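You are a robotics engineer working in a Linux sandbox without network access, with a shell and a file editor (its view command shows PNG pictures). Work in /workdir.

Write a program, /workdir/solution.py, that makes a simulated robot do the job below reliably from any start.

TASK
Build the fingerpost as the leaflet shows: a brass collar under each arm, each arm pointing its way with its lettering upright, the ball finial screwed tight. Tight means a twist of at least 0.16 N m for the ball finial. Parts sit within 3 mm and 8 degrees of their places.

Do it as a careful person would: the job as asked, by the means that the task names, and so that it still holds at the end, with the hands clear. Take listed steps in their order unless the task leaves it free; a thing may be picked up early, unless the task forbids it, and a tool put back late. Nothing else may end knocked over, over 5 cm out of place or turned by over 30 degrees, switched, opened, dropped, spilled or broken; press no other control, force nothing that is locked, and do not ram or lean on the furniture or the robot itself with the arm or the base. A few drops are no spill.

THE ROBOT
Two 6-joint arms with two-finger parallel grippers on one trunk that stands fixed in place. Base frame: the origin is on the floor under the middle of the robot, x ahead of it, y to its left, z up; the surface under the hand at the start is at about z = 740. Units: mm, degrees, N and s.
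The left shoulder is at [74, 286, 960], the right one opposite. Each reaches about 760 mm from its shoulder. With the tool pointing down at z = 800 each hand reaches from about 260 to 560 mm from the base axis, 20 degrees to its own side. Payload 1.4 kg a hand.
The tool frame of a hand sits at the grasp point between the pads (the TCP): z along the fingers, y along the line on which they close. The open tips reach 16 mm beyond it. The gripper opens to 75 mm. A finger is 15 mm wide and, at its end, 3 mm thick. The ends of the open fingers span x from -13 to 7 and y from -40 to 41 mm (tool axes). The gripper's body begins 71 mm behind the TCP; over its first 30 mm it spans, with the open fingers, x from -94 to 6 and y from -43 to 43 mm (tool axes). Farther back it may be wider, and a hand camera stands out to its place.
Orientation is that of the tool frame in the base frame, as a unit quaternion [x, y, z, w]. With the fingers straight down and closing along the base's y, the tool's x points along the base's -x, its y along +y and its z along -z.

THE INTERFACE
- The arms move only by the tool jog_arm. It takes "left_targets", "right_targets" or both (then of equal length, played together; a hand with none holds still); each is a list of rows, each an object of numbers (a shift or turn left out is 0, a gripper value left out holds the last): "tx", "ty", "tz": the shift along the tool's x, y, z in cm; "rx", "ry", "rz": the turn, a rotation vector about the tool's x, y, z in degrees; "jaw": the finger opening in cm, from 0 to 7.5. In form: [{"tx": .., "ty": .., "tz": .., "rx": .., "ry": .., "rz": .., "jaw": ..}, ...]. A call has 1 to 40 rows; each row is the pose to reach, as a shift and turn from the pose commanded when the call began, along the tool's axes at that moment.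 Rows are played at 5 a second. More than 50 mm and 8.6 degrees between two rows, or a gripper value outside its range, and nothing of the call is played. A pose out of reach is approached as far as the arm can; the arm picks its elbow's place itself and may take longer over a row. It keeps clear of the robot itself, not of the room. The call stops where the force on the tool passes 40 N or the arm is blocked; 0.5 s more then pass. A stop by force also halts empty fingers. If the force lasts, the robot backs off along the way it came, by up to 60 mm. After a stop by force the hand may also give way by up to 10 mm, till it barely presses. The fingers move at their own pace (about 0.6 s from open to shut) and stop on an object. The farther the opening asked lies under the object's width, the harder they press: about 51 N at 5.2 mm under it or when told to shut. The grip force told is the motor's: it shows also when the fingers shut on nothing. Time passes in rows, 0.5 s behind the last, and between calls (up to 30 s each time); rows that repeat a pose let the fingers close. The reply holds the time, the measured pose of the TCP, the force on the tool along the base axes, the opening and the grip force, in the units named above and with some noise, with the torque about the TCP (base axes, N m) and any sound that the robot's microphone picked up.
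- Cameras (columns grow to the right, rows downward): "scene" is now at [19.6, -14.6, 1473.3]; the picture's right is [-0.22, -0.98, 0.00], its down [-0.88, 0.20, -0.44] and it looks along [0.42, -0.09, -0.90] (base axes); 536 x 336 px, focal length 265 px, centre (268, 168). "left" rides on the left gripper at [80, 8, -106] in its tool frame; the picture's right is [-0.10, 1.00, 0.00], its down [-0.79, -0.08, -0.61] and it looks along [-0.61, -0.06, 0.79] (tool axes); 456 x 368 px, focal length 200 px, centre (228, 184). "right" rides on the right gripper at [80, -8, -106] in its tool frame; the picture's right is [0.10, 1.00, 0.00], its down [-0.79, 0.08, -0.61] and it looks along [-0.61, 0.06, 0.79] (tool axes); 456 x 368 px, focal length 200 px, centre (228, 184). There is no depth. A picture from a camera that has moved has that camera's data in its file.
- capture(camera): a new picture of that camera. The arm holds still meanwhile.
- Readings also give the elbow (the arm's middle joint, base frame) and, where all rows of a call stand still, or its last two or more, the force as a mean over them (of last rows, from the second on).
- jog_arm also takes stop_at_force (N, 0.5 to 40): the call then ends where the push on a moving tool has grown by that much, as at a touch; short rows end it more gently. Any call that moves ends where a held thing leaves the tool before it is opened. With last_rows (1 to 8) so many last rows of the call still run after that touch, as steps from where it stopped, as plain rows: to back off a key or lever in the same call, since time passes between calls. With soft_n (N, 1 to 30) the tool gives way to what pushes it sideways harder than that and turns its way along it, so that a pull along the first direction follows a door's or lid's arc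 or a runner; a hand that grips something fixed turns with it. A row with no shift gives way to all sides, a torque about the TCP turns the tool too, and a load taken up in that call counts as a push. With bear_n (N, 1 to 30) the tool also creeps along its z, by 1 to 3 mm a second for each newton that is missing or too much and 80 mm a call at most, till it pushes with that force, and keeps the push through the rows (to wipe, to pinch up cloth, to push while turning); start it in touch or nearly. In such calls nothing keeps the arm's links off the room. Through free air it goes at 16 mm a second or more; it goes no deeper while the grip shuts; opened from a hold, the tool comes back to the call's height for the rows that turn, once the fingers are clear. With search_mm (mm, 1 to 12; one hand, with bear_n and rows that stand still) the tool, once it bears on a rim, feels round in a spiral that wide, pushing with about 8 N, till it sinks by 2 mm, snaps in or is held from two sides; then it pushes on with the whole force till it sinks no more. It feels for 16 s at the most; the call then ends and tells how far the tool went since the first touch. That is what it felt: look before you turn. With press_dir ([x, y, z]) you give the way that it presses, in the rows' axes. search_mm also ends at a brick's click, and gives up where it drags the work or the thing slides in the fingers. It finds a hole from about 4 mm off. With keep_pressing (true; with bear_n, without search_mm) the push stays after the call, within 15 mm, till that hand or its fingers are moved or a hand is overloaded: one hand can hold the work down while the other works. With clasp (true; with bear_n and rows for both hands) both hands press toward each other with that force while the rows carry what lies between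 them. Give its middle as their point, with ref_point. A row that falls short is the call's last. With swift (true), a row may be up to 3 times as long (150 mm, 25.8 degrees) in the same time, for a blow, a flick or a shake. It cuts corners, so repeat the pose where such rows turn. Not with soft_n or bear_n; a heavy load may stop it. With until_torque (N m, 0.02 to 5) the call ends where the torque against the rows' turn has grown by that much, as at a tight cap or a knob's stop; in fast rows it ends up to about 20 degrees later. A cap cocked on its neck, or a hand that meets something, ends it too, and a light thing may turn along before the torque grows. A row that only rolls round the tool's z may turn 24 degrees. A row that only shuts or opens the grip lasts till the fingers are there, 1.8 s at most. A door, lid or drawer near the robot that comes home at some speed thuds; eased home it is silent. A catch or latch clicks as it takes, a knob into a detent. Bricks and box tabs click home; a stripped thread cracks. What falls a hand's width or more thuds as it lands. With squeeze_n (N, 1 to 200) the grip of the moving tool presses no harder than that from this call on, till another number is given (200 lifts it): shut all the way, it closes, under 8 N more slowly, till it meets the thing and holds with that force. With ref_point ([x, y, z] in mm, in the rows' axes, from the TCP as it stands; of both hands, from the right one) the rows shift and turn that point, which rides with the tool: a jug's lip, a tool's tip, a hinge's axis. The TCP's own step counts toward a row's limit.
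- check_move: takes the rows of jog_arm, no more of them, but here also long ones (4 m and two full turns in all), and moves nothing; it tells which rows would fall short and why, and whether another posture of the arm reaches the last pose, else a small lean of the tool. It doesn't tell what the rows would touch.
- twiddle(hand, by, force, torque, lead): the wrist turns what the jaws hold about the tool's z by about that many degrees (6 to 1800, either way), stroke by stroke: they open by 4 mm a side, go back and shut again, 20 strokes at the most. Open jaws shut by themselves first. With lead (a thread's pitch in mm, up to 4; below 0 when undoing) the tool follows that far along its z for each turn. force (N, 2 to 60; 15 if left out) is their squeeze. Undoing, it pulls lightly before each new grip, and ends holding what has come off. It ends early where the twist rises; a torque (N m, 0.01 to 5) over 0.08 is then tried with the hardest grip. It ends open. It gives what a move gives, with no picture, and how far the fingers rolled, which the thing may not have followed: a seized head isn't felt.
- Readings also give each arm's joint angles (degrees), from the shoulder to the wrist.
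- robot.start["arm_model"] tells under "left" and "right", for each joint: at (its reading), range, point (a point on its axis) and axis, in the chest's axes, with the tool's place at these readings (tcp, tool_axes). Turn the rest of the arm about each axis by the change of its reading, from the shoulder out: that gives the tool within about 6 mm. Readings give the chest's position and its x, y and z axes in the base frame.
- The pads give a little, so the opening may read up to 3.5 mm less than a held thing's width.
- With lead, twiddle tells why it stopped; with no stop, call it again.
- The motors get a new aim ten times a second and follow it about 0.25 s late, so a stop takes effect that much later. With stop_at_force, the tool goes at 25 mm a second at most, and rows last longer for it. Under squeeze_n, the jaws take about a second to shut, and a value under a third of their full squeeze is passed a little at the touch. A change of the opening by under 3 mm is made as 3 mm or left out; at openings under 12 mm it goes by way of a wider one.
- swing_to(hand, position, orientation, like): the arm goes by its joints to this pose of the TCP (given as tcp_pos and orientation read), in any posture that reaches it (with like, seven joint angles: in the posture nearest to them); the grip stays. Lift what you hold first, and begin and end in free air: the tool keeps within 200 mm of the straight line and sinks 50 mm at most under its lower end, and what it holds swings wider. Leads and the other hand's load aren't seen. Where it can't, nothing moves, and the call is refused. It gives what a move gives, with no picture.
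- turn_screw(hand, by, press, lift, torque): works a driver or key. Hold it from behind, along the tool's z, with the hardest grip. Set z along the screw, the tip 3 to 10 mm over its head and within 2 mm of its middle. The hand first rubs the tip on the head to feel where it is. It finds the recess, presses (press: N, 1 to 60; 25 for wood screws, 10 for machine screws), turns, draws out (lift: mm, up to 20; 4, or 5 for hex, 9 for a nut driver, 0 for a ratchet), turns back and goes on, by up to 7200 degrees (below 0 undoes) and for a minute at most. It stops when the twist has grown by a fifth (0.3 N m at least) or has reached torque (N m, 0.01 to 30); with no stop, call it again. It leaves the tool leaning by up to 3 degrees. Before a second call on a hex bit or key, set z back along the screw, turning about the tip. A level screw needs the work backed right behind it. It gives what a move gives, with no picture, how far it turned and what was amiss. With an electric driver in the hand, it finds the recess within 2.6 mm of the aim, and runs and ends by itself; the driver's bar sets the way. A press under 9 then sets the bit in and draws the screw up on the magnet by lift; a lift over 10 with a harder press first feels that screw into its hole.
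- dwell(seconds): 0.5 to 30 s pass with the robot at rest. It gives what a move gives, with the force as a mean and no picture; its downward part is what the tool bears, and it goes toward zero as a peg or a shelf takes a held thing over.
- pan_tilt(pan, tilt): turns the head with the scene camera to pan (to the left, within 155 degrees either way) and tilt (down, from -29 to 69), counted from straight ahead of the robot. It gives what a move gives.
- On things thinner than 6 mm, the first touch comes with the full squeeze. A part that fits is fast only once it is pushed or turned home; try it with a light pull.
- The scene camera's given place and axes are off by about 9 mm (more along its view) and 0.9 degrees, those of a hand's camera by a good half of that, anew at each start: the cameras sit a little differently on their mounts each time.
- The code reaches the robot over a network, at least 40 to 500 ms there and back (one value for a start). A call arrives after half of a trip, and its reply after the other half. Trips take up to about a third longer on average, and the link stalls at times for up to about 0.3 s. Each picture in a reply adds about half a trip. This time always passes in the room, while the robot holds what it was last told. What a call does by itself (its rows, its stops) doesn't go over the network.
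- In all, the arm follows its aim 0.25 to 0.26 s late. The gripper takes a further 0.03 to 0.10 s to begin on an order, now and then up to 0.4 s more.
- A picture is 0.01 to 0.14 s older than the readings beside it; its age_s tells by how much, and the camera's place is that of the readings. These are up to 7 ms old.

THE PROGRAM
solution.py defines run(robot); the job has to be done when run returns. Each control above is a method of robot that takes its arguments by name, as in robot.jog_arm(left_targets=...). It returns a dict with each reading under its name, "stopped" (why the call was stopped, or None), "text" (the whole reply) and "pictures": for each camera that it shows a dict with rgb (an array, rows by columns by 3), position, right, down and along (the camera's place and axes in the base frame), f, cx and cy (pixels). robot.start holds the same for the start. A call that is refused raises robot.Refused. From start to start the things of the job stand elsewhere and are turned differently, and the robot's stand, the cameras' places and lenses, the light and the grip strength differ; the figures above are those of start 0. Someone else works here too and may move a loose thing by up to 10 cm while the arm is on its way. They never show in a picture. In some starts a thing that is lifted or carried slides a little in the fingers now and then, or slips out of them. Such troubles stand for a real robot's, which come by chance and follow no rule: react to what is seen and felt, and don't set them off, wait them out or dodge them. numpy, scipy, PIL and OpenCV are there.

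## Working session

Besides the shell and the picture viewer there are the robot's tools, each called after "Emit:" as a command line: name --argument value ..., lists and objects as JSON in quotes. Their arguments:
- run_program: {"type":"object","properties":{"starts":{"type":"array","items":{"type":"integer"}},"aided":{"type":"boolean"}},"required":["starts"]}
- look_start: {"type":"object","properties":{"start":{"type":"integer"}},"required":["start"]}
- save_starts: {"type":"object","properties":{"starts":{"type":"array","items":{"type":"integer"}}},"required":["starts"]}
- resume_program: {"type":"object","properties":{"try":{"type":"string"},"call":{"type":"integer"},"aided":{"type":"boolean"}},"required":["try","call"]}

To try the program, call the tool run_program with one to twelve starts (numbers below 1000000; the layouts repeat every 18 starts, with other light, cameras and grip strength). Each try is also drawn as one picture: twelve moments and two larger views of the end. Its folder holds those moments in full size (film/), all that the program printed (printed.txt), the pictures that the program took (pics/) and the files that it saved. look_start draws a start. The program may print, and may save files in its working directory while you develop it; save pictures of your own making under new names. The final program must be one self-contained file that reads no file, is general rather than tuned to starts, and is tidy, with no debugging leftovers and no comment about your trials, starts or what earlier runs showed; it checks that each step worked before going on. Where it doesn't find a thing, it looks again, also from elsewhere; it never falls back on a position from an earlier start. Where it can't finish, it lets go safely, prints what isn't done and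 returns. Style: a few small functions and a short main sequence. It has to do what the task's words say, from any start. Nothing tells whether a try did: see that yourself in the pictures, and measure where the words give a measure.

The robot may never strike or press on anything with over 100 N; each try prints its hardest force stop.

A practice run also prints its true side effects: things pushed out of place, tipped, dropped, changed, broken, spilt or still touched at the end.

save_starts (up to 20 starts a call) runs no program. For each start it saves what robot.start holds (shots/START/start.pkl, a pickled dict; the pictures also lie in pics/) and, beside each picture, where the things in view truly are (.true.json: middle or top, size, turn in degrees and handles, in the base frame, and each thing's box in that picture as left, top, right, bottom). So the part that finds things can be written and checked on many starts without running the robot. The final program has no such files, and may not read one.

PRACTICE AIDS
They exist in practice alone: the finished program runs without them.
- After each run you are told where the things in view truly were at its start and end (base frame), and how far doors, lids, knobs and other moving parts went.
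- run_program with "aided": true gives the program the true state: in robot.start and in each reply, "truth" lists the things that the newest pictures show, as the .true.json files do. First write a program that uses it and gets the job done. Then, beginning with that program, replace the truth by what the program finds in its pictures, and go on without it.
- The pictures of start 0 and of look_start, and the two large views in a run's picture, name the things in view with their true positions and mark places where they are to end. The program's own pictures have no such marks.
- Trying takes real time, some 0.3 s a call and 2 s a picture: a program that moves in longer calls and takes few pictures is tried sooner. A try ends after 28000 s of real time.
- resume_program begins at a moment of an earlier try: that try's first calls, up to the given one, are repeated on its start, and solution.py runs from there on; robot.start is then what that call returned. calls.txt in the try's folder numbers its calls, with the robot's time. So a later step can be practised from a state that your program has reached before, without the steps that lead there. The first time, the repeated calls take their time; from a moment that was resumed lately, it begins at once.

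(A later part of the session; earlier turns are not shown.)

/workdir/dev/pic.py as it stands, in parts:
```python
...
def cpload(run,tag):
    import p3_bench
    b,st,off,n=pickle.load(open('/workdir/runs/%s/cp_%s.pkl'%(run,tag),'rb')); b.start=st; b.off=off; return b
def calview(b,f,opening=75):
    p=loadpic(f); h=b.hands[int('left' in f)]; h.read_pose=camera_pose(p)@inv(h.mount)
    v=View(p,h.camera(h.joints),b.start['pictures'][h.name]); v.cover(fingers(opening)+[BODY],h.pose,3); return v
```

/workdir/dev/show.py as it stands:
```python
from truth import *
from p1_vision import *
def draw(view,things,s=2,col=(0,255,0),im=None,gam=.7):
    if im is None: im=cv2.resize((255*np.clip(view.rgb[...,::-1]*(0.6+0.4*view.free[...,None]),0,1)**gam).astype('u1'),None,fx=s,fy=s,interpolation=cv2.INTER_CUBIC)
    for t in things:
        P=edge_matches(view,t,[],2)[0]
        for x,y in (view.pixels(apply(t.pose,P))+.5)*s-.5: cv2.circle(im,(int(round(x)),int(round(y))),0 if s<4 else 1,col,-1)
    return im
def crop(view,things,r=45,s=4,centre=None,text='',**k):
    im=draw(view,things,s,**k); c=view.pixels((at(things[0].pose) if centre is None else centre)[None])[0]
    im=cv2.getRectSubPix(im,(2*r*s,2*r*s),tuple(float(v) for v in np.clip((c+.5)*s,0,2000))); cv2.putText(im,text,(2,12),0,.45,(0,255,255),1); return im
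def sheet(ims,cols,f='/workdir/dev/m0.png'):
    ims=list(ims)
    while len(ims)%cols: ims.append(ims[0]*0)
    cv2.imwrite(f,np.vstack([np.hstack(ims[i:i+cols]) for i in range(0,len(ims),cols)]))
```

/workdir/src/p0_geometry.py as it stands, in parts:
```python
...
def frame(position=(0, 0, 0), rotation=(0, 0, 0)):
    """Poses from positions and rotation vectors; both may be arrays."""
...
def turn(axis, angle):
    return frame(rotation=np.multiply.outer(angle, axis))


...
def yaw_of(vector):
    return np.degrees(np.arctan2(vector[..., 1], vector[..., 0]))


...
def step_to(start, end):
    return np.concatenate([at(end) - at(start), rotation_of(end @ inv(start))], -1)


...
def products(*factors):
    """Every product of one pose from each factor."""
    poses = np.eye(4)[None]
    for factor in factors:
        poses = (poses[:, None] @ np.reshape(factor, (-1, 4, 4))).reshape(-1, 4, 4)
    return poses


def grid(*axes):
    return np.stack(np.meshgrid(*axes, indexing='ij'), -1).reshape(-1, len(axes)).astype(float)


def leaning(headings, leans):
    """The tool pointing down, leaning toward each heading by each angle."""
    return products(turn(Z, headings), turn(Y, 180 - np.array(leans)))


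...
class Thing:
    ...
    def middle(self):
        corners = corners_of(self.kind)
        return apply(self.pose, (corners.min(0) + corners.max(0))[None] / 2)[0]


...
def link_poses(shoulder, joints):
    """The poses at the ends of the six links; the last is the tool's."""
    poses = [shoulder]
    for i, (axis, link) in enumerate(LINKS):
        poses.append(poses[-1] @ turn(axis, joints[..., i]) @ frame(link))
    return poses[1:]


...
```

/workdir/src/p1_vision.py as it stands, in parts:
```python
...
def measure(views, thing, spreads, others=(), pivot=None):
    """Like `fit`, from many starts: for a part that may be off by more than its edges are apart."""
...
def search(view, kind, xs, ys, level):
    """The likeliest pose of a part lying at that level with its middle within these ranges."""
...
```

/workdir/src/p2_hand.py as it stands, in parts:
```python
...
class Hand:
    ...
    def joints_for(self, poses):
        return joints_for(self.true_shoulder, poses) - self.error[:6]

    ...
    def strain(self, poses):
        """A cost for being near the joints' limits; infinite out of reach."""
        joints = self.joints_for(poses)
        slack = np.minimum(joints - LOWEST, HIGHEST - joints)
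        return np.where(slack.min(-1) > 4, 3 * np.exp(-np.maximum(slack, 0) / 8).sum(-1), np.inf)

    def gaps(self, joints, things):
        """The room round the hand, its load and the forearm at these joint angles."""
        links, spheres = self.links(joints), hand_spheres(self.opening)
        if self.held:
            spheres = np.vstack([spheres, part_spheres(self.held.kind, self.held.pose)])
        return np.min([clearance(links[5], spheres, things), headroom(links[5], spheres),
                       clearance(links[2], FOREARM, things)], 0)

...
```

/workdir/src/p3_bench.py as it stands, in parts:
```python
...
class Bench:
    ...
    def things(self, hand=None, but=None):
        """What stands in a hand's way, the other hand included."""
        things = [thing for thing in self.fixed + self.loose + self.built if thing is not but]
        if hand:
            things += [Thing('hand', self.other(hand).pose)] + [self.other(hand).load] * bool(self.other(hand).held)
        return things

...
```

Emit:
run_program --starts '[0,3,5,16]' --aided true

```text
start 0: the program crashed; ended at 121 s after 84 calls; force stops 0; side effects: fp post is still touched; picture: runs/025_start0/film.png
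truly, at the start (base frame, mm): iron signpost foot middle [417.0, -120.0, 762.0], turned 105.0 degrees; square post middle [388.0, -340.0, 758.0], turned 90.0 degrees; brass collar middle [491.0, -276.0, 746.0], turned 131.0 degrees; blue sign arm middle [436.0, 268.0, 757.0], turned -94.0 degrees; brass collar middle [298.0, -470.0, 750.0], turned 90.0 degrees; yellow sign arm middle [263.0, 279.0, 757.0], turned -94.0 degrees; brass collar middle [388.0, -410.0, 750.0], turned 90.0 degrees; green sign arm middle [646.0, 355.0, 753.0], turned 60.0 degrees; brass collar middle [388.0, -470.0, 750.0], turned 90.0 degrees; red sign arm middle [321.0, 275.0, 757.0], turned -94.0 degrees; brass collar middle [495.0, -374.0, 750.0], turned -175.0 degrees; white sign arm middle [379.0, 271.0, 757.0], turned -94.0 degrees; ball finial middle [514.0, -483.0, 759.0], turned 48.0 degrees; collar tray middle [388.0, -405.0, 746.0], turned -90.0 degrees; sign arm tray middle [379.0, 270.0, 746.0], turned -94.0 degrees; fingerpost leaflet middle [701.0, -101.0, 873.0], turned -98.0 degrees
truly, at the end (base frame, mm): iron signpost foot middle [389.0, 0.0, 762.0], turned 90.0 degrees; square post middle [390.0, 0.0, 921.0], turned 90.0 degrees; brass collar middle [491.0, -276.0, 746.0], turned 131.0 degrees; blue sign arm middle [436.0, 268.0, 757.0], turned -94.0 degrees; brass collar middle [298.0, -470.0, 750.0], turned 90.0 degrees; yellow sign arm middle [263.0, 279.0, 757.0], turned -94.0 degrees; brass collar middle [388.0, -410.0, 750.0], turned 90.0 degrees; green sign arm middle [646.0, 355.0, 753.0], turned 60.0 degrees; brass collar middle [388.0, -470.0, 750.0], turned 90.0 degrees; red sign arm middle [321.0, 275.0, 757.0], turned -94.0 degrees; brass collar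 middle [495.0, -374.0, 750.0], turned -175.0 degrees; white sign arm middle [379.0, 271.0, 757.0], turned -94.0 degrees; ball finial middle [514.0, -483.0, 759.0], turned 48.0 degrees; sign arm tray middle [379.0, 270.0, 746.0], turned -94.0 degrees; fingerpost leaflet middle [701.0, -101.0, 873.0], turned -98.0 degrees; collar tray middle [388.0, -405.0, 746.0], turned -90.0 degrees
Traceback (most recent call last):
  File "solution.py", line 9, in run
    slip_on(b,'post',foot,at(foot.pose)+BOSS*Z,raised(foot.pose,POST_TOP)); checkpoint(b,'post')
    ~~~~~~~^^^^^^^^^^^^^^^^^^^^^^^^^^^^^^^^^^^^^^^^^^^^^^^^^^^^^^^^^^^^^^^
  File "/workdir/src/p6_steps.py", line 164, in slip_on
    enter(bench, hand, base, socket, goal)
    ~~~~~^^^^^^^^^^^^^^^^^^^^^^^^^^^^^^^^^
  File "/workdir/src/p6_steps.py", line 132, in enter
    step = align(bench, hand, base, socket)
  File "/workdir/src/p6_steps.py", line 106, in align
    views, part = side_views(bench, hand, point), hand.load
                  ~~~~~~~~~~^^^^^^^^^^^^^^^^^^^^
  File "/workdir/src/p6_steps.py", line 86, in side_views
    poses, strain = bench.vantages(watcher, point, [(50, 0, 30), (55, 0, 60), (60, 0, 100)], range(35, 66, 10))
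                    ~~~~~~~~~~~~~~^^^^^^^^^^^^^^^^^^^^^^^^^^^^^^^^^^^^^^^^^^^^^^^^^^^^^^^^^^^^^^^^^^^^^^^^^^^^^
  File "/workdir/src/p3_bench.py", line 93, in vantages
    raise Trouble('no place to look from')
p0_geometry.Trouble: no place to look from

start 3: the program crashed; ended at 136 s after 62 calls; force stops 0; side effects: none; picture: runs/025_start3/film.png
truly, at the start (base frame, mm): iron signpost foot middle [513.0, -17.0, 762.0], turned 157.0 degrees; square post middle [488.0, -290.0, 758.0], turned 90.0 degrees; brass collar middle [631.0, -177.0, 746.0], turned 46.0 degrees; blue sign arm middle [537.0, 346.0, 757.0], turned -89.0 degrees; brass collar middle [398.0, -420.0, 750.0], turned 90.0 degrees; yellow sign arm middle [363.0, 343.0, 757.0], turned -89.0 degrees; brass collar middle [488.0, -360.0, 750.0], turned 90.0 degrees; brass collar middle [488.0, -420.0, 750.0], turned 90.0 degrees; red sign arm middle [421.0, 344.0, 757.0], turned -89.0 degrees; brass collar middle [403.0, -134.0, 746.0], turned 63.0 degrees; white sign arm middle [479.0, 345.0, 757.0], turned -89.0 degrees; ball finial middle [627.0, -440.0, 759.0], turned 85.0 degrees; sign arm tray middle [479.0, 344.0, 746.0], turned -89.0 degrees; collar tray middle [488.0, -355.0, 746.0], turned -90.0 degrees
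truly, at the end (base frame, mm): iron signpost foot middle [513.0, -17.0, 762.0], turned 157.0 degrees; square post middle [488.0, -290.0, 758.0], turned 90.0 degrees; brass collar middle [631.0, -177.0, 746.0], turned 46.0 degrees; blue sign arm middle [537.0, 346.0, 757.0], turned -89.0 degrees; brass collar middle [398.0, -420.0, 750.0], turned 90.0 degrees; yellow sign arm middle [363.0, 343.0, 757.0], turned -89.0 degrees; brass collar middle [488.0, -360.0, 750.0], turned 90.0 degrees; green sign arm middle [805.0, 313.0, 753.0], turned 14.0 degrees; brass collar middle [488.0, -420.0, 750.0], turned 90.0 degrees; red sign arm middle [421.0, 344.0, 757.0], turned -89.0 degrees; brass collar middle [403.0, -134.0, 746.0], turned 63.0 degrees; white sign arm middle [479.0, 345.0, 757.0], turned -89.0 degrees; ball finial middle [627.0, -440.0, 759.0], turned 85.0 degrees; collar tray middle [488.0, -355.0, 746.0], turned -90.0 degrees; sign arm tray middle [479.0, 344.0, 746.0], turned -89.0 degrees
Traceback (most recent call last):
  File "solution.py", line 7, in run
    place_foot(b); checkpoint(b,'foot')
    ~~~~~~~~~~^^^
  File "/workdir/src/p6_steps.py", line 181, in place_foot
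    put(bench, *take(bench, 'foot', best @ twins('foot')))
                ~~~~^^^^^^^^^^^^^^^^^^^^^^^^^^^^^^^^^^^^^
  File "/workdir/src/p6_steps.py", line 69, in take
    thing = bench.find(kind)
  File "/workdir/src/p3_bench.py", line 160, in find
    raise Trouble(f'no {kind} part in sight')
p0_geometry.Trouble: no foot part in sight

start 5: the program crashed; ended at 94 s after 62 calls; force stops 0; side effects: none; picture: runs/025_start5/film.png
truly, at the start (base frame, mm): iron signpost foot middle [446.0, 21.0, 762.0], turned 11.0 degrees; square post middle [388.0, -240.0, 758.0], turned 90.0 degrees; brass collar middle [321.0, -320.0, 750.0], turned -163.0 degrees; blue sign arm middle [445.0, 369.0, 757.0], turned -90.0 degrees; brass collar middle [298.0, -370.0, 750.0], turned 90.0 degrees; yellow sign arm middle [271.0, 371.0, 757.0], turned -90.0 degrees; brass collar middle [388.0, -310.0, 750.0], turned 90.0 degrees; green sign arm middle [552.0, 235.0, 753.0], turned -151.0 degrees; brass collar middle [388.0, -370.0, 750.0], turned 90.0 degrees; red sign arm middle [329.0, 370.0, 757.0], turned -90.0 degrees; brass collar middle [543.0, -173.0, 746.0], turned -5.0 degrees; white sign arm middle [387.0, 370.0, 757.0], turned -90.0 degrees; ball finial middle [579.0, -346.0, 755.0], turned -10.0 degrees; collar tray middle [388.0, -305.0, 746.0], turned -90.0 degrees; sign arm tray middle [387.0, 369.0, 746.0], turned -90.0 degrees; orange t-shirt middle [547.0, -590.0, 775.0], its own corners (two of the hem, then the upper outer ends) [[466.0, -585.0, 742.0], [542.0, -567.0, 741.0], [563.0, -688.0, 741.0], [486.0, -517.0, 743.0]], the middle of its top edge [639.0, -643.0, 742.0], 17% lying open
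truly, at the end (base frame, mm): iron signpost foot middle [382.0, 0.0, 762.0], turned 0.0 degrees; square post middle [388.0, -240.0, 758.0], turned 90.0 degrees; brass collar middle [321.0, -320.0, 750.0], turned -163.0 degrees; blue sign arm middle [445.0, 369.0, 757.0], turned -90.0 degrees; brass collar middle [298.0, -370.0, 750.0], turned 90.0 degrees; yellow sign arm middle [271.0, 371.0, 757.0], turned -90.0 degrees; brass collar middle [388.0, -310.0, 750.0], turned 90.0 degrees; brass collar middle [388.0, -370.0, 750.0], turned 90.0 degrees; red sign arm middle [329.0, 370.0, 757.0], turned -90.0 degrees; brass collar middle [543.0, -173.0, 746.0], turned -5.0 degrees; white sign arm middle [387.0, 370.0, 757.0], turned -90.0 degrees; ball finial middle [579.0, -346.0, 755.0], turned -10.0 degrees; collar tray middle [388.0, -305.0, 746.0], turned -90.0 degrees; orange t-shirt middle [547.0, -590.0, 775.0], its own corners (two of the hem, then the upper outer ends) [[466.0, -585.0, 742.0], [542.0, -567.0, 741.0], [563.0, -688.0, 741.0], [486.0, -517.0, 743.0]], the middle of its top edge [639.0, -643.0, 742.0], 17% lying open; fingerpost leaflet middle [744.0, 128.0, 873.0], turned -88.0 degrees; sign arm tray middle [387.0, 369.0, 746.0], turned -90.0 degrees
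Traceback (most recent call last):
  File "solution.py", line 7, in run
    place_foot(b); checkpoint(b,'foot')
    ~~~~~~~~~~^^^
  File "/workdir/src/p6_steps.py", line 182, in place_foot
    foot = bench.find('foot')
  File "/workdir/src/p3_bench.py", line 154, in find
    if self.locate(thing):
       ~~~~~~~~~~~^^^^^^^
  File "/workdir/src/p3_bench.py", line 107, in locate
    view = self.look_at(hand, thing.middle, 170 if thing.kind == 'post' else 100)
  File "/workdir/src/p3_bench.py", line 98, in look_at
    poses, strain = self.vantages(hand, point, [(x, 0, distance) for x in (30, 60, 90)])
                    ~~~~~~~~~~~~~^^^^^^^^^^^^^^^^^^^^^^^^^^^^^^^^^^^^^^^^^^^^^^^^^^^^^^^
  File "/workdir/src/p3_bench.py", line 93, in vantages
    raise Trouble('no place to look from')
p0_geometry.Trouble: no place to look from

start 16: the program crashed; ended at 199 s after 125 calls; force stops 0; side effects: fp collar0 is still touched; picture: runs/025_start16/film.png
truly, at the start (base frame, mm): iron signpost foot middle [462.0, -4.0, 762.0], turned -12.0 degrees; square post middle [452.0, -193.0, 758.0], turned 93.0 degrees; brass collar middle [334.0, -37.0, 746.0], turned 78.0 degrees; blue sign arm middle [490.0, 409.0, 757.0], turned -101.0 degrees; brass collar middle [369.0, -328.0, 750.0], turned 93.0 degrees; yellow sign arm middle [319.0, 443.0, 757.0], turned -101.0 degrees; brass collar middle [456.0, -263.0, 750.0], turned 93.0 degrees; green sign arm middle [562.0, 380.0, 757.0], turned 75.0 degrees; brass collar middle [459.0, -323.0, 750.0], turned 93.0 degrees; red sign arm middle [376.0, 432.0, 757.0], turned -101.0 degrees; brass collar middle [537.0, -105.0, 746.0], turned 95.0 degrees; white sign arm middle [433.0, 420.0, 757.0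], turned -101.0 degrees; ball finial middle [594.0, -341.0, 759.0], turned 44.0 degrees; collar tray middle [456.0, -258.0, 746.0], turned -87.0 degrees; sign arm tray middle [433.0, 419.0, 746.0], turned -101.0 degrees
truly, at the end (base frame, mm): iron signpost foot middle [424.0, 58.0, 762.0], turned -1.0 degrees; square post middle [424.0, 58.0, 869.0], turned 180.0 degrees; brass collar middle [421.0, 58.0, 999.0], turned 101.0 degrees; blue sign arm middle [490.0, 409.0, 757.0], turned -101.0 degrees; brass collar middle [369.0, -328.0, 750.0], turned 93.0 degrees; yellow sign arm middle [319.0, 443.0, 757.0], turned -101.0 degrees; brass collar middle [456.0, -263.0, 750.0], turned 93.0 degrees; green sign arm middle [562.0, 380.0, 757.0], turned 75.0 degrees; brass collar middle [459.0, -323.0, 750.0], turned 93.0 degrees; red sign arm middle [376.0, 432.0, 757.0], turned -101.0 degrees; brass collar middle [537.0, -105.0, 746.0], turned 95.0 degrees; white sign arm middle [433.0, 420.0, 757.0], turned -101.0 degrees; ball finial middle [594.0, -341.0, 759.0], turned 30.0 degrees; orange t-shirt middle [597.0, -540.0, 775.0], its own corners (two of the hem, then the upper outer ends) [[516.0, -535.0, 742.0], [592.0, -517.0, 741.0], [613.0, -638.0, 741.0], [536.0, -467.0, 743.0]], the middle of its top edge [689.0, -593.0, 742.0], 17% lying open; collar tray middle [456.0, -258.0, 746.0], turned -87.0 degrees; fingerpost leaflet middle [768.0, 212.0, 873.0], turned -81.0 degrees
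Traceback (most recent call last):
  File "solution.py", line 12, in run
    slip_on(b,'collar',post,at(post.pose),raised(foot.pose,BOSS+TIER*i+6))
    ~~~~~~~^^^^^^^^^^^^^^^^^^^^^^^^^^^^^^^^^^^^^^^^^^^^^^^^^^^^^^^^^^^^^^^
  File "/workdir/src/p6_steps.py", line 164, in slip_on
    enter(bench, hand, base, socket, goal)
    ~~~~~^^^^^^^^^^^^^^^^^^^^^^^^^^^^^^^^^
  File "/workdir/src/p6_steps.py", line 132, in enter
    step = align(bench, hand, base, socket)
  File "/workdir/src/p6_steps.py", line 106, in align
    views, part = side_views(bench, hand, point), hand.load
                  ~~~~~~~~~~^^^^^^^^^^^^^^^^^^^^
  File "/workdir/src/p6_steps.py", line 86, in side_views
    poses, strain = bench.vantages(watcher, point, [(50, 0, 30), (55, 0, 60), (60, 0, 100)], range(35, 66, 10))
                    ~~~~~~~~~~~~~~^^^^^^^^^^^^^^^^^^^^^^^^^^^^^^^^^^^^^^^^^^^^^^^^^^^^^^^^^^^^^^^^^^^^^^^^^^^^^
  File "/workdir/src/p3_bench.py", line 93, in vantages
    raise Trouble('no place to look from')
p0_geometry.Trouble: no place to look from
```

```bash
cd /workdir/runs; for s in 0 3 5 16; do echo == $s; grep -v " spot \| cal \[\|plates" 025_start$s/log.txt | cut -c1-200 | head -42; done
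```

```text
== 0
  20   39s calibrated right 0.41 [-0.   1.3 -0.3 -2.  -0.5 -2.5  0.  -0.   1.  -0.  -1.  -0.   0.1 -6.  -1.9  0.4 -0.2 -0.3] OFF [-0.3  0.4  0. ] ERR [0. 0. 0.] 0.5
  38   61s calibrated left 0.46 [-0.   1.3 -0.2 -2.7  1.  -0.1  0.2 -0.2  2.3 -0.  -1.2 -0.   4.3 -2.5 -1.9  0.1 -0.1 -0.3] ERR [-0.2  0.7 -0. ] 0.6
  42   72s locate foot 30 0.73 0.9 ERR [ 0.4  0.4 -1.5] 0.7
  42   72s plan foot hand 0 cost 0.0 take 0.0/0.0 w 60 final [385.   0. 740.] q [27. 35. 94. 33.  4. 13.] [43. 43. 78. 46. 13. 44.] 
  47   76s pregrasp foot [0.77, 0.78] [-0.8 -1.2  0.9  0.  -0.1 -0.3] ERR [-0.5 -0.8 -0.6] 0.5
  51   80s   grip [ 1.7  0.1  1.8  0.1  0.  -0. ] [-2.6 -1.5 -1.2] 
  55   84s   lifted 38.0 [  6.2   3.2 -17.4] 
  60   90s   put [-2.2 -1.6 -3.2 -0.6  0.5  0.3] [  3.6   4.6 -14.5] 
  64   95s locate foot 30 0.81 0.85 ERR [ 0.3 -0.7 -0.6] 0.2
  64   95s CHECKPOINT foot cpu 17 
  66   98s locate post 30 0.76 0.98 ERR [-8.6 -2.2  0. ] 179.9
  70  104s   stud [[0.64, 0.92], [0.87, 0.86]] [-2.6  2.7 -0.4  0.1  0.2  0.3] ERR [-0.1 -1.8  0.6] 0.1
  70  104s   beside tray 0.58 ERR [-6.2 -2.1  0. ]
  70  104s   beside rests 0.51 
  70  104s   beside collar 0.91 ERR [ 0.9 -2.3 -1.4]
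  70  104s plan post hand 0 cost 0.3 take 0.2/0.0 w 34 final [388.9  -0.2 973.4] q [-6. 48. 80. 69.  2. -3.] [ 59.  32. 118. -30.  56.  27.] 
  74  108s pregrasp post [0.95, 0.95] [-1.  -1.   2.2  0.   0.  -0.1] ERR [-1.1 -2.7  2.8] 0.0
  79  112s   grip [ 1.8  1.   2.7  0.2 -0.3  0. ] [ 0.6 -0.5 -0.8] 
  81  115s   lifted 11.5 [-2.2  1.6 -3. ] 
== 3
  20   37s calibrated right 0.41 [-0.1  1.3  0.2 -0.2  1.2  2.1  0.2 -0.   2.4  0.  -1.2 -0.   2.   2.   4.4  0.2  0.3 -0. ] OFF [ 3.1  0.2 -0. ] ERR [0. 0. 0.] 0.0
  39   63s calibrated left 0.57 [  0.2   1.4  -0.2   1.3   0.6  -3.8   0.7   0.2   2.1  -0.   -1.2   0.1  -1.1  -1.7 -12.2   0.1  -0.2  -0.1] ERR [-0.7 -0.8 -0. ] 0.1
  42   74s locate foot 30 0.68 0.49 ERR [0.1 3.3 0. ] 0.5
  42   74s locate foot 130 0.68 0.49 ERR [-0.4  3.3  0. ] 0.2
  47   91s locate foot 30 0.21 0.31 ERR [-306.7 -551.4    0. ] 68.8
  47   91s locate foot 130 0.2 0.3 ERR [-306.4 -546.2    0. ] 68.0
  52  106s locate foot 30 0.16 0.14 ERR [-302.6 -102.7    0. ] 68.5
  52  106s locate foot 130 0.16 0.13 ERR [-302.1 -102.8    0. ] 68.1
  57  121s locate foot 30 0.15 0.12 ERR [-304.6 -237.9    0. ] 41.8
  57  121s locate foot 130 0.16 0.15 ERR [-304.8 -237.9    0. ] 42.2
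  62  136s locate foot 30 0.1 0.15 ERR [-306.2 -456.2    0. ] 109.1
  62  136s locate foot 130 0.18 0.28 ERR [-301.9 -565.2    0. ] 45.0
== 5
  21   35s calibrated right 0.43 [-0.1  1.3  0.1  0.6 -0.3  0.3  0.  -0.1  1.7  0.  -1.1 -0.   1.1 -0.6 -2.9 -0.1  0.1 -0.1] OFF [1.5 1.9 0. ] ERR [0. 0. 0.] 0.4
  39   60s calibrated left 0.62 [ 0.3  1.2  0.2  1.8 -0.2 -0.2 -0.   0.3  2.3 -0.  -1.3  0.1 -8.7 -1.8 -1.4 -0.  -0.1 -0. ] ERR [ 0.  -1.1 -0. ] 0.2
  43   72s locate foot 30 0.77 0.82 ERR [-0.1 -0.8  0.1] 0.5
  43   72s plan foot hand 1 cost 0.0 take 0.0/0.0 w 60 final [385.   0. 740.] q [-35.  48.  69.  46.  15.  42.] [-42.  41.  82.  41.  16.  47.] 
  47   76s pregrasp foot [0.85, 0.85] [ 1.5 -1.6 -0.6  0.1 -0.  -0.2] ERR [ 1.4 -2.5 -0.5] 0.4
  51   80s   grip [0.  0.7 0.3 0.2 0.2 0.1] [ 4.7 -3.2 -1. ] 
  55   86s   lifted 37.9 [ -6.3   3.7 -14.4] 
  60   91s   put [-0.7  1.  -0.7 -0.1  0.1  0.2] [ -2.7   1.8 -11.6] 
== 16
  21   38s calibrated right 0.56 [ 0.   1.3 -0.2  4.   1.1 -0.7 -0.1 -0.   1.5  0.  -1.1  0.  -4.3  3.   1.6  0.1 -0.1  0.1] OFF [1.4 4.9 0. ] ERR [0. 0. 0.] 2.3
  40   64s calibrated left 0.51 [-0.6  1.4  0.  -2.5 -1.7 -0.8 -0.2  0.8  2.7  0.  -1.2  0.1  0.2 -2.  -0.7  0.1 -0.3  0. ] ERR [ 0.2 -3.1 -0. ] 1.5
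  45   78s locate foot 30 0.77 0.85 ERR [-0.1 -0.4 -0.7] 2.3
  45   78s plan foot hand 1 cost 0.1 take 0.1/0.0 w 60 final [425.  60. 740.] q [-36.  56.  56.  52.  -5. -21.] [-33.  43.  80.  42.  -9. -32.] 
  52   93s pregrasp foot [0.75, 0.71] [-0.5 -3.7  1.4 -0.2 -0.   1.1] ERR [-0.6 -4.   0.8] 1.2
  55   96s   grip [-0.2  0.   0.7  0.  -0.1 -0.2] [-0.3  1.2  1. ] 
  59  102s   lifted 37.9 [ 13.2  -9.1 -16.1] 
  64  107s   put [-1.4 -0.4 -0.8  0.   0.1 -0.1] [ -1.7  -0.1 -11.8] 
  68  112s locate foot 30 0.72 0.89 ERR [-1.  -1.8  1.1] 0.2
  68  112s CHECKPOINT foot cpu 17 
  70  116s locate post 30 0.76 0.97 ERR [-1.1 -0.3 -0.3] 1.8
  74  122s   stud [[0.66, 0.71], [0.9, 0.68]] [ 3.2 -3.5 -0.7  0.1  0.   0.1] ERR [ 0.4 -0.8 -0.5] 1.8
  74  122s   beside tray 0.64 ERR [-3.2 -1.5 -0.7]
  74  122s   beside rests 0.48 
  74  122s   beside collar 0.96 ERR [-3.7 -0.9 -1.1]
  74  122s plan post hand 0 cost 0.4 take 0.2/0.0 w 34 final [424.3  61.  975.1] q [13. 57. 60. 73. -5. 12.] [ 30.  38. 105. -30. -57. -22.] 
  79  132s pregrasp post [0.9, 0.9] [-3.  -3.4  5.3 -0.   0.1 -0.1] ERR [-2.5 -4.   5. ] 1.9
  85  138s   grip [-0.4  0.5  0.5  0.1  0.3 -0.2] [-7.1 -0.8  3.2] 
  87  140s   lifted 11.3 [-0.5  0.3 -2.1] 
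  95  155s   views [(-92, 207, np.float64(4.3)), (-77, 207, np.float64(4.2))] own 92.0 
  95  155s   base foot 0.88 [ 0.5 -3.6 -1.9  0.2 -0.3 -0.5] 
  95  155s   base foot 0.89 [ 1.1 -1.7 -1.2  0.4 -0.  -0.3] 
  95  155s   part post 0.93 [ 1.   1.8  1.7 -0.7 -1.2 -0.8] REL [-0.8  0.2  1.3] true [ -2.    4.8 285. ] 
 102  161s   at rim [-0.3 -0.3  0.8  0.1 -0.3 -0.1] [ 0.7 -0.1 -0.4] 
 103  164s   pressed [ 0.2 -2.  -8.9  0.5 -0.2 -0.4] [-1.  -2.3 -0.4] 
 104  166s   lowered [-0.7  0.8  1.  -0.2 -0.3  0.1] [-1.6 -1.1 -0.1] 
 108  171s   seat post 0.77 [-0.3 -0.2 -0.3  0.1  0.5 -0.6] ERR [-2.9 -2.2  0.8] 0.8
 108  171s CHECKPOINT post cpu 21 
 110  174s locate collar 30 0.82 0.95 ERR [-2.2 -0.8 -0.2]
 110  174s plan collar hand 1 cost 0.5 take 0.0/0.0 w 48 final [424.3  61.  931. ] q [-53.  38.  96.  22. -14. -30.] [-36.  22.  75.  60. -14. -31.] 
 115  187s pregrasp collar [0.92, 0.93] [ 1.8 -2.3  0.6 -0.1 -0.1 -2.4] ERR [-0.4 -3.1  0.4]
 119  191s   grip [ 0.7  0.5 -1.  -0.  -0.2  0.2] [-1.2 -0.7  4.7] 
 122  194s   lifted 25.0 [ 2.2 -4.9 -2.3] 
```

```bash
cd /workdir/dev; export OMP_NUM_THREADS=1; cat > t.py <<'E'
from pic import *
from p6_steps import *
b=cpload('025_start16','post'); 
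def sethand(h,pose): h.read_pose=link_poses(h.shoulder,h.joints_for(pose))[-1]
for point in ((424,61,975),(385,0,974),(385,0,784)):
  point=np.array(point,float); b.built=[Thing('foot',frame((*point[:2],740)))]+[Thing('post',frame(point))]*int(point[2]>900)
  sethand(b.left,(frame(point+25*Z)@leaning(-45,30)[0]) if point[2]>900 else frame(point+100*Z)@leaning(-90,70)[0]); w=b.right; w.opening=75
  for off in [(50,0,30),(55,0,60),(60,0,100),(60,0,140)]:
    for lean in (15,25,35,45,55,65):
        P=products(frame(point),leaning(HEADINGS,[lean]),frame(-np.array(off))); s=w.strain(P); g=w.gaps(w.joints_for(P),b.things(w))
        print(point,off,lean,' '.join('%d:%.1f/%d'%(h,a,c) for h,a,c in zip(HEADINGS,s,g) if np.isfinite(a)))
E
python t.py | cut -c1-200 | awk 'NR<=12 || (NR>24 && NR<=42) || NR>54'
```

```text
[424.  61. 975.] (50, 0, 30) 15 
[424.  61. 975.] (50, 0, 30) 25 
[424.  61. 975.] (50, 0, 30) 35 15:1.0/-54 30:0.4/-51 45:0.3/-48 60:0.4/-45 75:0.9/-49
[424.  61. 975.] (50, 0, 30) 45 0:0.2/-51 15:0.0/-50 30:0.0/-52 45:0.0/-53 60:0.0/-53 75:0.0/-52 90:0.1/-51 105:2.3/-49
[424.  61. 975.] (50, 0, 30) 55 -15:0.3/-56 0:0.0/-57 15:0.0/-56 30:0.0/-48 45:0.0/-41 60:0.0/-29 75:0.0/-34 90:0.0/-33 105:0.3/-32
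[424.  61. 975.] (50, 0, 30) 65 -15:0.2/-40 0:0.0/-43 15:0.0/-31 30:0.0/-20 45:0.0/-19 60:0.0/-19 75:0.0/-20 90:0.0/-20 105:0.2/-18
[424.  61. 975.] (55, 0, 60) 15 
[424.  61. 975.] (55, 0, 60) 25 
[424.  61. 975.] (55, 0, 60) 35 30:1.0/-56 45:0.7/-55 60:0.9/-54
[424.  61. 975.] (55, 0, 60) 45 0:0.4/-58 15:0.1/-50 30:0.0/-49 45:0.0/-47 60:0.0/-43 75:0.1/-38 90:0.3/-33
[424.  61. 975.] (55, 0, 60) 55 -15:1.0/-58 0:0.1/-49 15:0.0/-37 30:0.0/-27 45:0.0/-21 60:0.0/-20 75:0.0/-15 90:0.0/-15 105:0.7/-8
[424.  61. 975.] (55, 0, 60) 65 -15:0.3/-29 0:0.1/-26 15:0.0/-16 30:0.0/-13 45:0.0/-12 60:0.0/-9 75:0.0/-10 90:0.1/-10 105:0.3/-8
[385.   0. 974.] (50, 0, 30) 15 
[385.   0. 974.] (50, 0, 30) 25 -15:1.3/-42 0:0.6/-41 15:0.4/-41 30:0.3/-44 45:0.3/-49 60:0.3/-53 75:0.4/-57 90:0.7/-60 105:1.6/-62
[385.   0. 974.] (50, 0, 30) 35 -30:2.0/-64 -15:0.4/-61 0:0.1/-57 15:0.0/-54 30:0.0/-51 45:0.0/-48 60:0.0/-45 75:0.1/-49 90:0.1/-58 105:0.5/-57
[385.   0. 974.] (50, 0, 30) 45 -30:1.5/-71 -15:0.1/-60 0:0.0/-50 15:0.0/-50 30:0.0/-52 45:0.0/-53 60:0.0/-53 75:0.0/-52 90:0.0/-51 105:0.2/-49
[385.   0. 974.] (50, 0, 30) 55 -30:1.5/-52 -15:0.1/-56 0:0.0/-57 15:0.0/-56 30:0.1/-48 45:0.1/-41 60:0.0/-29 75:0.0/-34 90:0.0/-33 105:0.1/-32
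[385.   0. 974.] (50, 0, 30) 65 -15:0.1/-40 0:0.1/-43 15:0.1/-31 30:0.1/-20 45:0.2/-19 60:0.1/-19 75:0.1/-20 90:0.1/-20 105:0.2/-18
[385.   0. 974.] (55, 0, 60) 15 
[385.   0. 974.] (55, 0, 60) 25 0:2.3/-34 15:1.1/-34 30:0.8/-35 45:0.7/-40 60:0.8/-47 75:1.3/-55 90:2.8/-63
[385.   0. 974.] (55, 0, 60) 35 -15:1.1/-55 0:0.2/-52 15:0.1/-55 30:0.1/-56 45:0.1/-55 60:0.1/-54 75:0.1/-53 90:0.3/-54 105:1.6/-53
[385.   0. 974.] (55, 0, 60) 45 -15:0.4/-59 0:0.1/-58 15:0.0/-50 30:0.0/-49 45:0.0/-47 60:0.0/-43 75:0.0/-38 90:0.1/-33 105:0.6/-27
[385.   0. 974.] (55, 0, 60) 55 -15:0.2/-58 0:0.1/-49 15:0.1/-37 30:0.1/-27 45:0.1/-21 60:0.1/-20 75:0.0/-15 90:0.0/-15 105:0.3/-8
[385.   0. 974.] (55, 0, 60) 65 -15:0.2/-29 0:0.1/-26 15:0.1/-16 30:0.3/-13 45:0.3/-12 60:0.2/-9 75:0.1/-10 90:0.1/-10 105:0.4/-8
[385.   0. 974.] (60, 0, 100) 15 
[385.   0. 974.] (60, 0, 100) 25 
[385.   0. 974.] (60, 0, 100) 35 0:0.9/-48 15:0.3/-45 30:0.1/-46 45:0.1/-51 60:0.2/-39 75:0.3/-28 90:1.3/-24
[385.   0. 974.] (60, 0, 100) 45 -15:1.5/-46 0:0.2/-40 15:0.1/-39 30:0.1/-35 45:0.1/-28 60:0.1/-21 75:0.1/-12 90:0.2/-6
[385.   0. 974.] (60, 0, 100) 55 -15:0.7/-28 0:0.1/-28 15:0.1/-19 30:0.2/-12 45:0.2/-11 60:0.2/-2 75:0.1/0 90:0.1/-2 105:1.6/-5
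[385.   0. 974.] (60, 0, 100) 65 -15:0.7/-18 0:0.2/-11 15:0.3/-1 30:0.7/-5 45:0.9/4 60:0.5/3 75:0.2/5 90:0.1/8 105:1.8/6
[385.   0. 784.] (55, 0, 60) 15 -60:0.4/-30 -45:0.1/-14 -30:0.0/-12 -15:0.0/-14 0:0.0/-15 15:0.0/-24 30:0.0/-34 45:0.0/-42 60:0.0/-45 75:0.0/-46 90:0.0/-47 105:0.0/-46 120:0.1/-45 135:0.1/-42 150:0.5/
[385.   0. 784.] (55, 0, 60) 25 -60:0.9/-22 -45:0.2/-13 -30:0.0/-12 -15:0.0/-14 0:0.0/-14 15:0.0/-21 30:0.0/-31 45:0.0/-39 60:0.0/-42 75:0.0/-42 90:0.0/-39 105:0.0/-42 120:0.0/-42 135:0.2/-39 150:1.1/
[385.   0. 784.] (55, 0, 60) 35 -60:2.4/-35 -45:0.3/-31 -30:0.1/-26 -15:0.0/-20 0:0.0/-13 15:0.0/-16 30:0.0/-19 45:0.0/-19 60:0.0/-18 75:0.0/-15 90:0.0/-10 105:0.0/-15 120:0.1/-18 135:0.5/-19
[385.   0. 784.] (55, 0, 60) 45 -45:0.9/-38 -30:0.1/-28 -15:0.0/-26 0:0.0/-15 15:0.0/-13 30:0.0/-14 45:0.0/-12 60:0.0/-10 75:0.0/-6 90:0.0/-4 105:0.0/-6 120:0.1/-10 135:1.3/-12
[385.   0. 784.] (55, 0, 60) 55 -30:0.2/-29 -15:0.1/-21 0:0.0/-17 15:0.0/-13 30:0.1/-10 45:0.1/-5 60:0.1/-1 75:0.0/0 90:0.0/-2 105:0.1/0 120:0.3/-1
[385.   0. 784.] (55, 0, 60) 65 -30:0.8/-23 -15:0.2/-11 0:0.1/-11 15:0.1/-4 30:0.3/4 45:0.3/5 60:0.2/4 75:0.1/2 90:0.1/10 105:0.2/2 120:1.4/4
[385.   0. 784.] (60, 0, 100) 15 -60:0.6/-24 -45:0.2/-12 -30:0.1/-8 -15:0.1/-13 0:0.1/-17 15:0.1/-25 30:0.1/-31 45:0.1/-33 60:0.1/-35 75:0.1/-34 90:0.1/-33 105:0.1/-34 120:0.1/-35 135:0.2/-33 150:0.7/
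[385.   0. 784.] (60, 0, 100) 25 -60:1.5/-18 -45:0.3/-17 -30:0.1/-18 -15:0.0/-17 0:0.0/-22 15:0.0/-28 30:0.0/-30 45:0.0/-29 60:0.0/-24 75:0.0/-16 90:0.0/-13 105:0.0/-16 120:0.1/-24 135:0.4/-29 150:1.9
[385.   0. 784.] (60, 0, 100) 35 -45:0.7/-38 -30:0.1/-32 -15:0.0/-23 0:0.0/-23 15:0.0/-21 30:0.0/-15 45:0.0/-7 60:0.0/-4 75:0.0/-4 90:0.0/-4 105:0.0/-4 120:0.1/-4 135:1.0/-7
[385.   0. 784.] (60, 0, 100) 45 -45:2.0/-36 -30:0.2/-28 -15:0.0/-29 0:0.0/-18 15:0.0/-11 30:0.0/-5 45:0.0/-4 60:0.0/-1 75:0.0/0 90:0.0/3 105:0.0/0 120:0.3/-1 135:3.2/-4
[385.   0. 784.] (60, 0, 100) 55 -30:0.5/-22 -15:0.1/-10 0:0.1/-8 15:0.1/-2 30:0.1/4 45:0.2/8 60:0.1/8 75:0.1/6 90:0.0/15 105:0.1/6 120:0.8/8
[385.   0. 784.] (60, 0, 100) 65 -30:2.4/-8 -15:0.2/-3 0:0.1/4 15:0.2/13 30:0.5/20 45:0.7/21 60:0.4/18 75:0.1/24 90:0.1/34 105:0.3/24
[385.   0. 784.] (60, 0, 140) 15 -60:1.1/-4 -45:0.5/-13 -30:0.3/-18 -15:0.2/-20 0:0.2/-22 15:0.1/-27 30:0.1/-28 45:0.1/-27 60:0.1/-26 75:0.1/-21 90:0.2/-7 105:0.2/-21 120:0.3/-26 135:0.6/-27 150:1.3/-
[385.   0. 784.] (60, 0, 140) 25 -45:0.8/-25 -30:0.2/-26 -15:0.1/-25 0:0.0/-22 15:0.0/-19 30:0.0/-18 45:0.0/-14 60:0.0/-11 75:0.0/-4 90:0.0/7 105:0.1/-4 120:0.3/-11 135:1.1/-14
[385.   0. 784.] (60, 0, 140) 35 -45:1.8/-26 -30:0.2/-25 -15:0.0/-25 0:0.0/-19 15:0.0/-14 30:0.0/-7 45:0.0/-1 60:0.0/8 75:0.0/17 90:0.0/26 105:0.1/17 120:0.3/8
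[385.   0. 784.] (60, 0, 140) 45 -30:0.4/-21 -15:0.1/-8 0:0.0/-8 15:0.1/3 30:0.1/11 45:0.1/16 60:0.1/21 75:0.0/33 90:0.0/40 105:0.1/33 120:0.7/21
[385.   0. 784.] (60, 0, 140) 55 -30:1.4/-7 -15:0.2/-2 0:0.1/14 15:0.1/26 30:0.3/33 45:0.4/32 60:0.2/31 75:0.1/40 90:0.1/40 105:0.1/40 120:2.4/31
[385.   0. 784.] (60, 0, 140) 65 -15:0.5/16 0:0.3/34 15:0.3/40 30:1.0/40 45:1.5/40 60:0.8/40 75:0.2/40 90:0.2/40 105:0.6/40
```

```bash
cd /workdir/dev; export OMP_NUM_THREADS=1; cat > t.py <<'E'
from pic import *
from p6_steps import *
import time
b=cpload('025_start16','post'); 
def sethand(h,pose): h.read_pose=link_poses(h.shoulder,h.joints_for(pose))[-1]
for point,hd in (((424,61,975),-45),((385,0,974),-45),((385,0,974),0),((385,0,974),-90),((385,0,784),-90),((385,0,784),0)):
  point=np.array(point,float); b.built=[Thing('foot',frame((*point[:2],740)))]+[Thing('post',frame(point))]*int(point[2]>900)
  sethand(b.left,(frame(point+25*Z)@leaning(hd,30)[0]) if point[2]>900 else frame(point+100*Z)@leaning(hd,70)[0]); w=b.right; w.opening=75
  for rolls in ([0],[-90,-45,0,45,90]):
    t0=time.time()
    P=products(frame(point),leaning(HEADINGS,range(25,96,10)),turn(Z,rolls),frame(-grid([55],[0],(30,55,80,110,140,180)))); s=w.strain(P); P=P[s<1]; g=w.gaps(w.joints_for(P),b.things(w)); P=P[g>25]
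    rays=point-at(P@w.mount); d=norm(rays,axis=1); az=yaw_of(rays); el=np.degrees(np.arcsin(-rays[:,2]/d)); o=[]
    for a in range(-45,150,15):
        m=(abs(az-a)<=7.5)&(el>(10 if point[2]<900 else 0))&(el<55)
        if m.any(): i=np.flatnonzero(m)[d[m].argmin()]; o.append('%d:%d/%d'%(a,d[i],el[i]))
    print(point,hd,len(rolls),'%.1fs'%(time.time()-t0),*o)
E
python t.py | cut -c1-220
```

```text
[424.  61. 975.] -45 1 0.0s 0:287/19 15:247/9 30:247/19 45:247/19 60:217/8 75:217/8 90:217/8
[424.  61. 975.] -45 5 0.1s 0:187/12 15:217/6 30:138/11 45:138/21 60:138/21 75:138/1 90:217/1 105:187/7
[385.   0. 974.] -45 1 0.0s 0:287/19 15:287/19 30:287/29 45:287/29 60:287/39 75:217/8 90:217/8
[385.   0. 974.] -45 5 0.1s 0:287/19 15:217/6 30:138/11 45:138/21 60:138/21 75:138/1 90:163/22
[385.   0. 974.] 0 1 0.0s 60:287/29 75:247/19 90:247/9
[385.   0. 974.] 0 5 0.1s 15:287/53 30:247/42 45:187/12 60:187/2 75:138/11 90:138/21
[385.   0. 974.] -90 1 0.0s 0:247/19 15:217/8 30:287/39 45:287/29 60:287/39 75:217/8 90:187/7
[385.   0. 974.] -90 5 0.1s 0:217/16 15:138/21 30:163/31 45:163/12 60:163/12 75:187/7 90:187/10
[385.   0. 784.] -90 1 0.1s -15:287/29 0:247/19 15:247/19 30:217/18 45:217/18 60:217/18 75:217/18 90:217/18 105:217/18
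[385.   0. 784.] -90 5 0.4s -15:217/16 0:217/26 15:163/41 30:163/41 45:163/41 60:163/16 75:187/22 90:187/10 105:163/10
[385.   0. 784.] 0 1 0.1s 75:287/19 90:247/19 105:247/19
[385.   0. 784.] 0 5 0.4s -15:217/16 0:217/26 30:217/32 45:187/22 60:187/22 75:187/22 90:163/41 105:217/22 120:217/48
```

```bash
cd /workdir/runs; sed -n 39,44p 025_start3/calls.txt | cut -c1-200; ls 025_start3/pics/*.png | sed -n 19,23p; f=$(ls 025_start3/pics/*.png | sed -n 21p); cp $f ../dev/m0.png; cat ${f%.png}.json | head -c 900
```

```text
39 63.2 s capture
40 69.1 s jog_arm
41 74.4 s jog_arm
42 74.6 s capture
43 80.6 s jog_arm
44 81.8 s pan_tilt
025_start3/pics/045_left.png
025_start3/pics/047_left.png
025_start3/pics/052_right.png
025_start3/pics/056_scene.png
025_start3/pics/059_right.png
{"position": [401.6, -94.7, 929.9], "right": [-0.6086, 0.7929, -0.0295], "down": [0.3469, 0.2994, 0.8889], "along": [0.7136, 0.5308, -0.4572], "f": 200.4, "cx": 228.0, "cy": 184.0, "age_s": 0.091}
```

View /workdir/dev/m0.png

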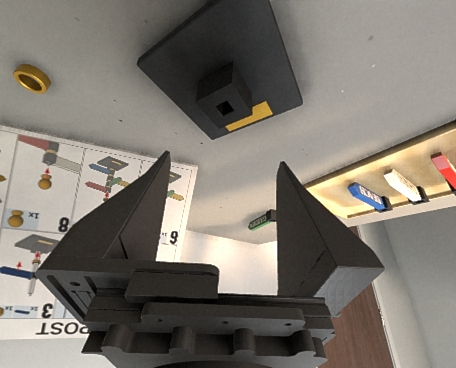

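```bash
cd /workdir/dev; export OMP_NUM_THREADS=1; cat > t.py <<'E'
from pic import *
from p6_steps import *
b=cpload('022_start3','cal'); v=calview(b,'../runs/025_start3/pics/052_right.png'); f=[t for t in b.loose if t.kind=='foot'][0]
print(b.right.joints)
sc,p=search(v,'foot',f.middle[0]+(-30,30),f.middle[1]+(-30,30),740); t=Thing('foot',p); print(sc,step_to(f.pose,p))
ims=[draw(v,[t],2)]
for sp,re in (([3,3,1.5,1,1,5],(3,2,2)),([3,3,1.5,1,1,5],(5,3,2,2)),([10,10,10,5,5,5],(6,4,3,2,2))):
    u=Thing('foot',p); print(fit([v],u,sp,(),re),step_to(f.pose,u.pose))
ims.append(draw(v,[u],2))
u=Thing('foot',p); print(measure([v],u,[3,3,1.5,1,1,3]),step_to(f.pose,u.pose))
sheet([i[:330,200:700] for i in ims],2)
E
python t.py
```

```text
[32.1 44.5 55.6 54.8 -0.7 -0.1]
0.6809064938627648 [ 1.6  3.8  0.  -0.   0.   0.5]
0.4430379746835443 [ 1.3  2.  -0.3 -0.1  0.  -0.3]
0.871244635193133 [ 0.9  0.3 -0.8 -0.   0.  -0.1]
0.8755364806866953 [ 0.9  0.3 -0.9 -0.   0.  -0.1]
0.877990212449227 [ 0.9  0.3 -0.8 -0.   0.  -0. ]
```

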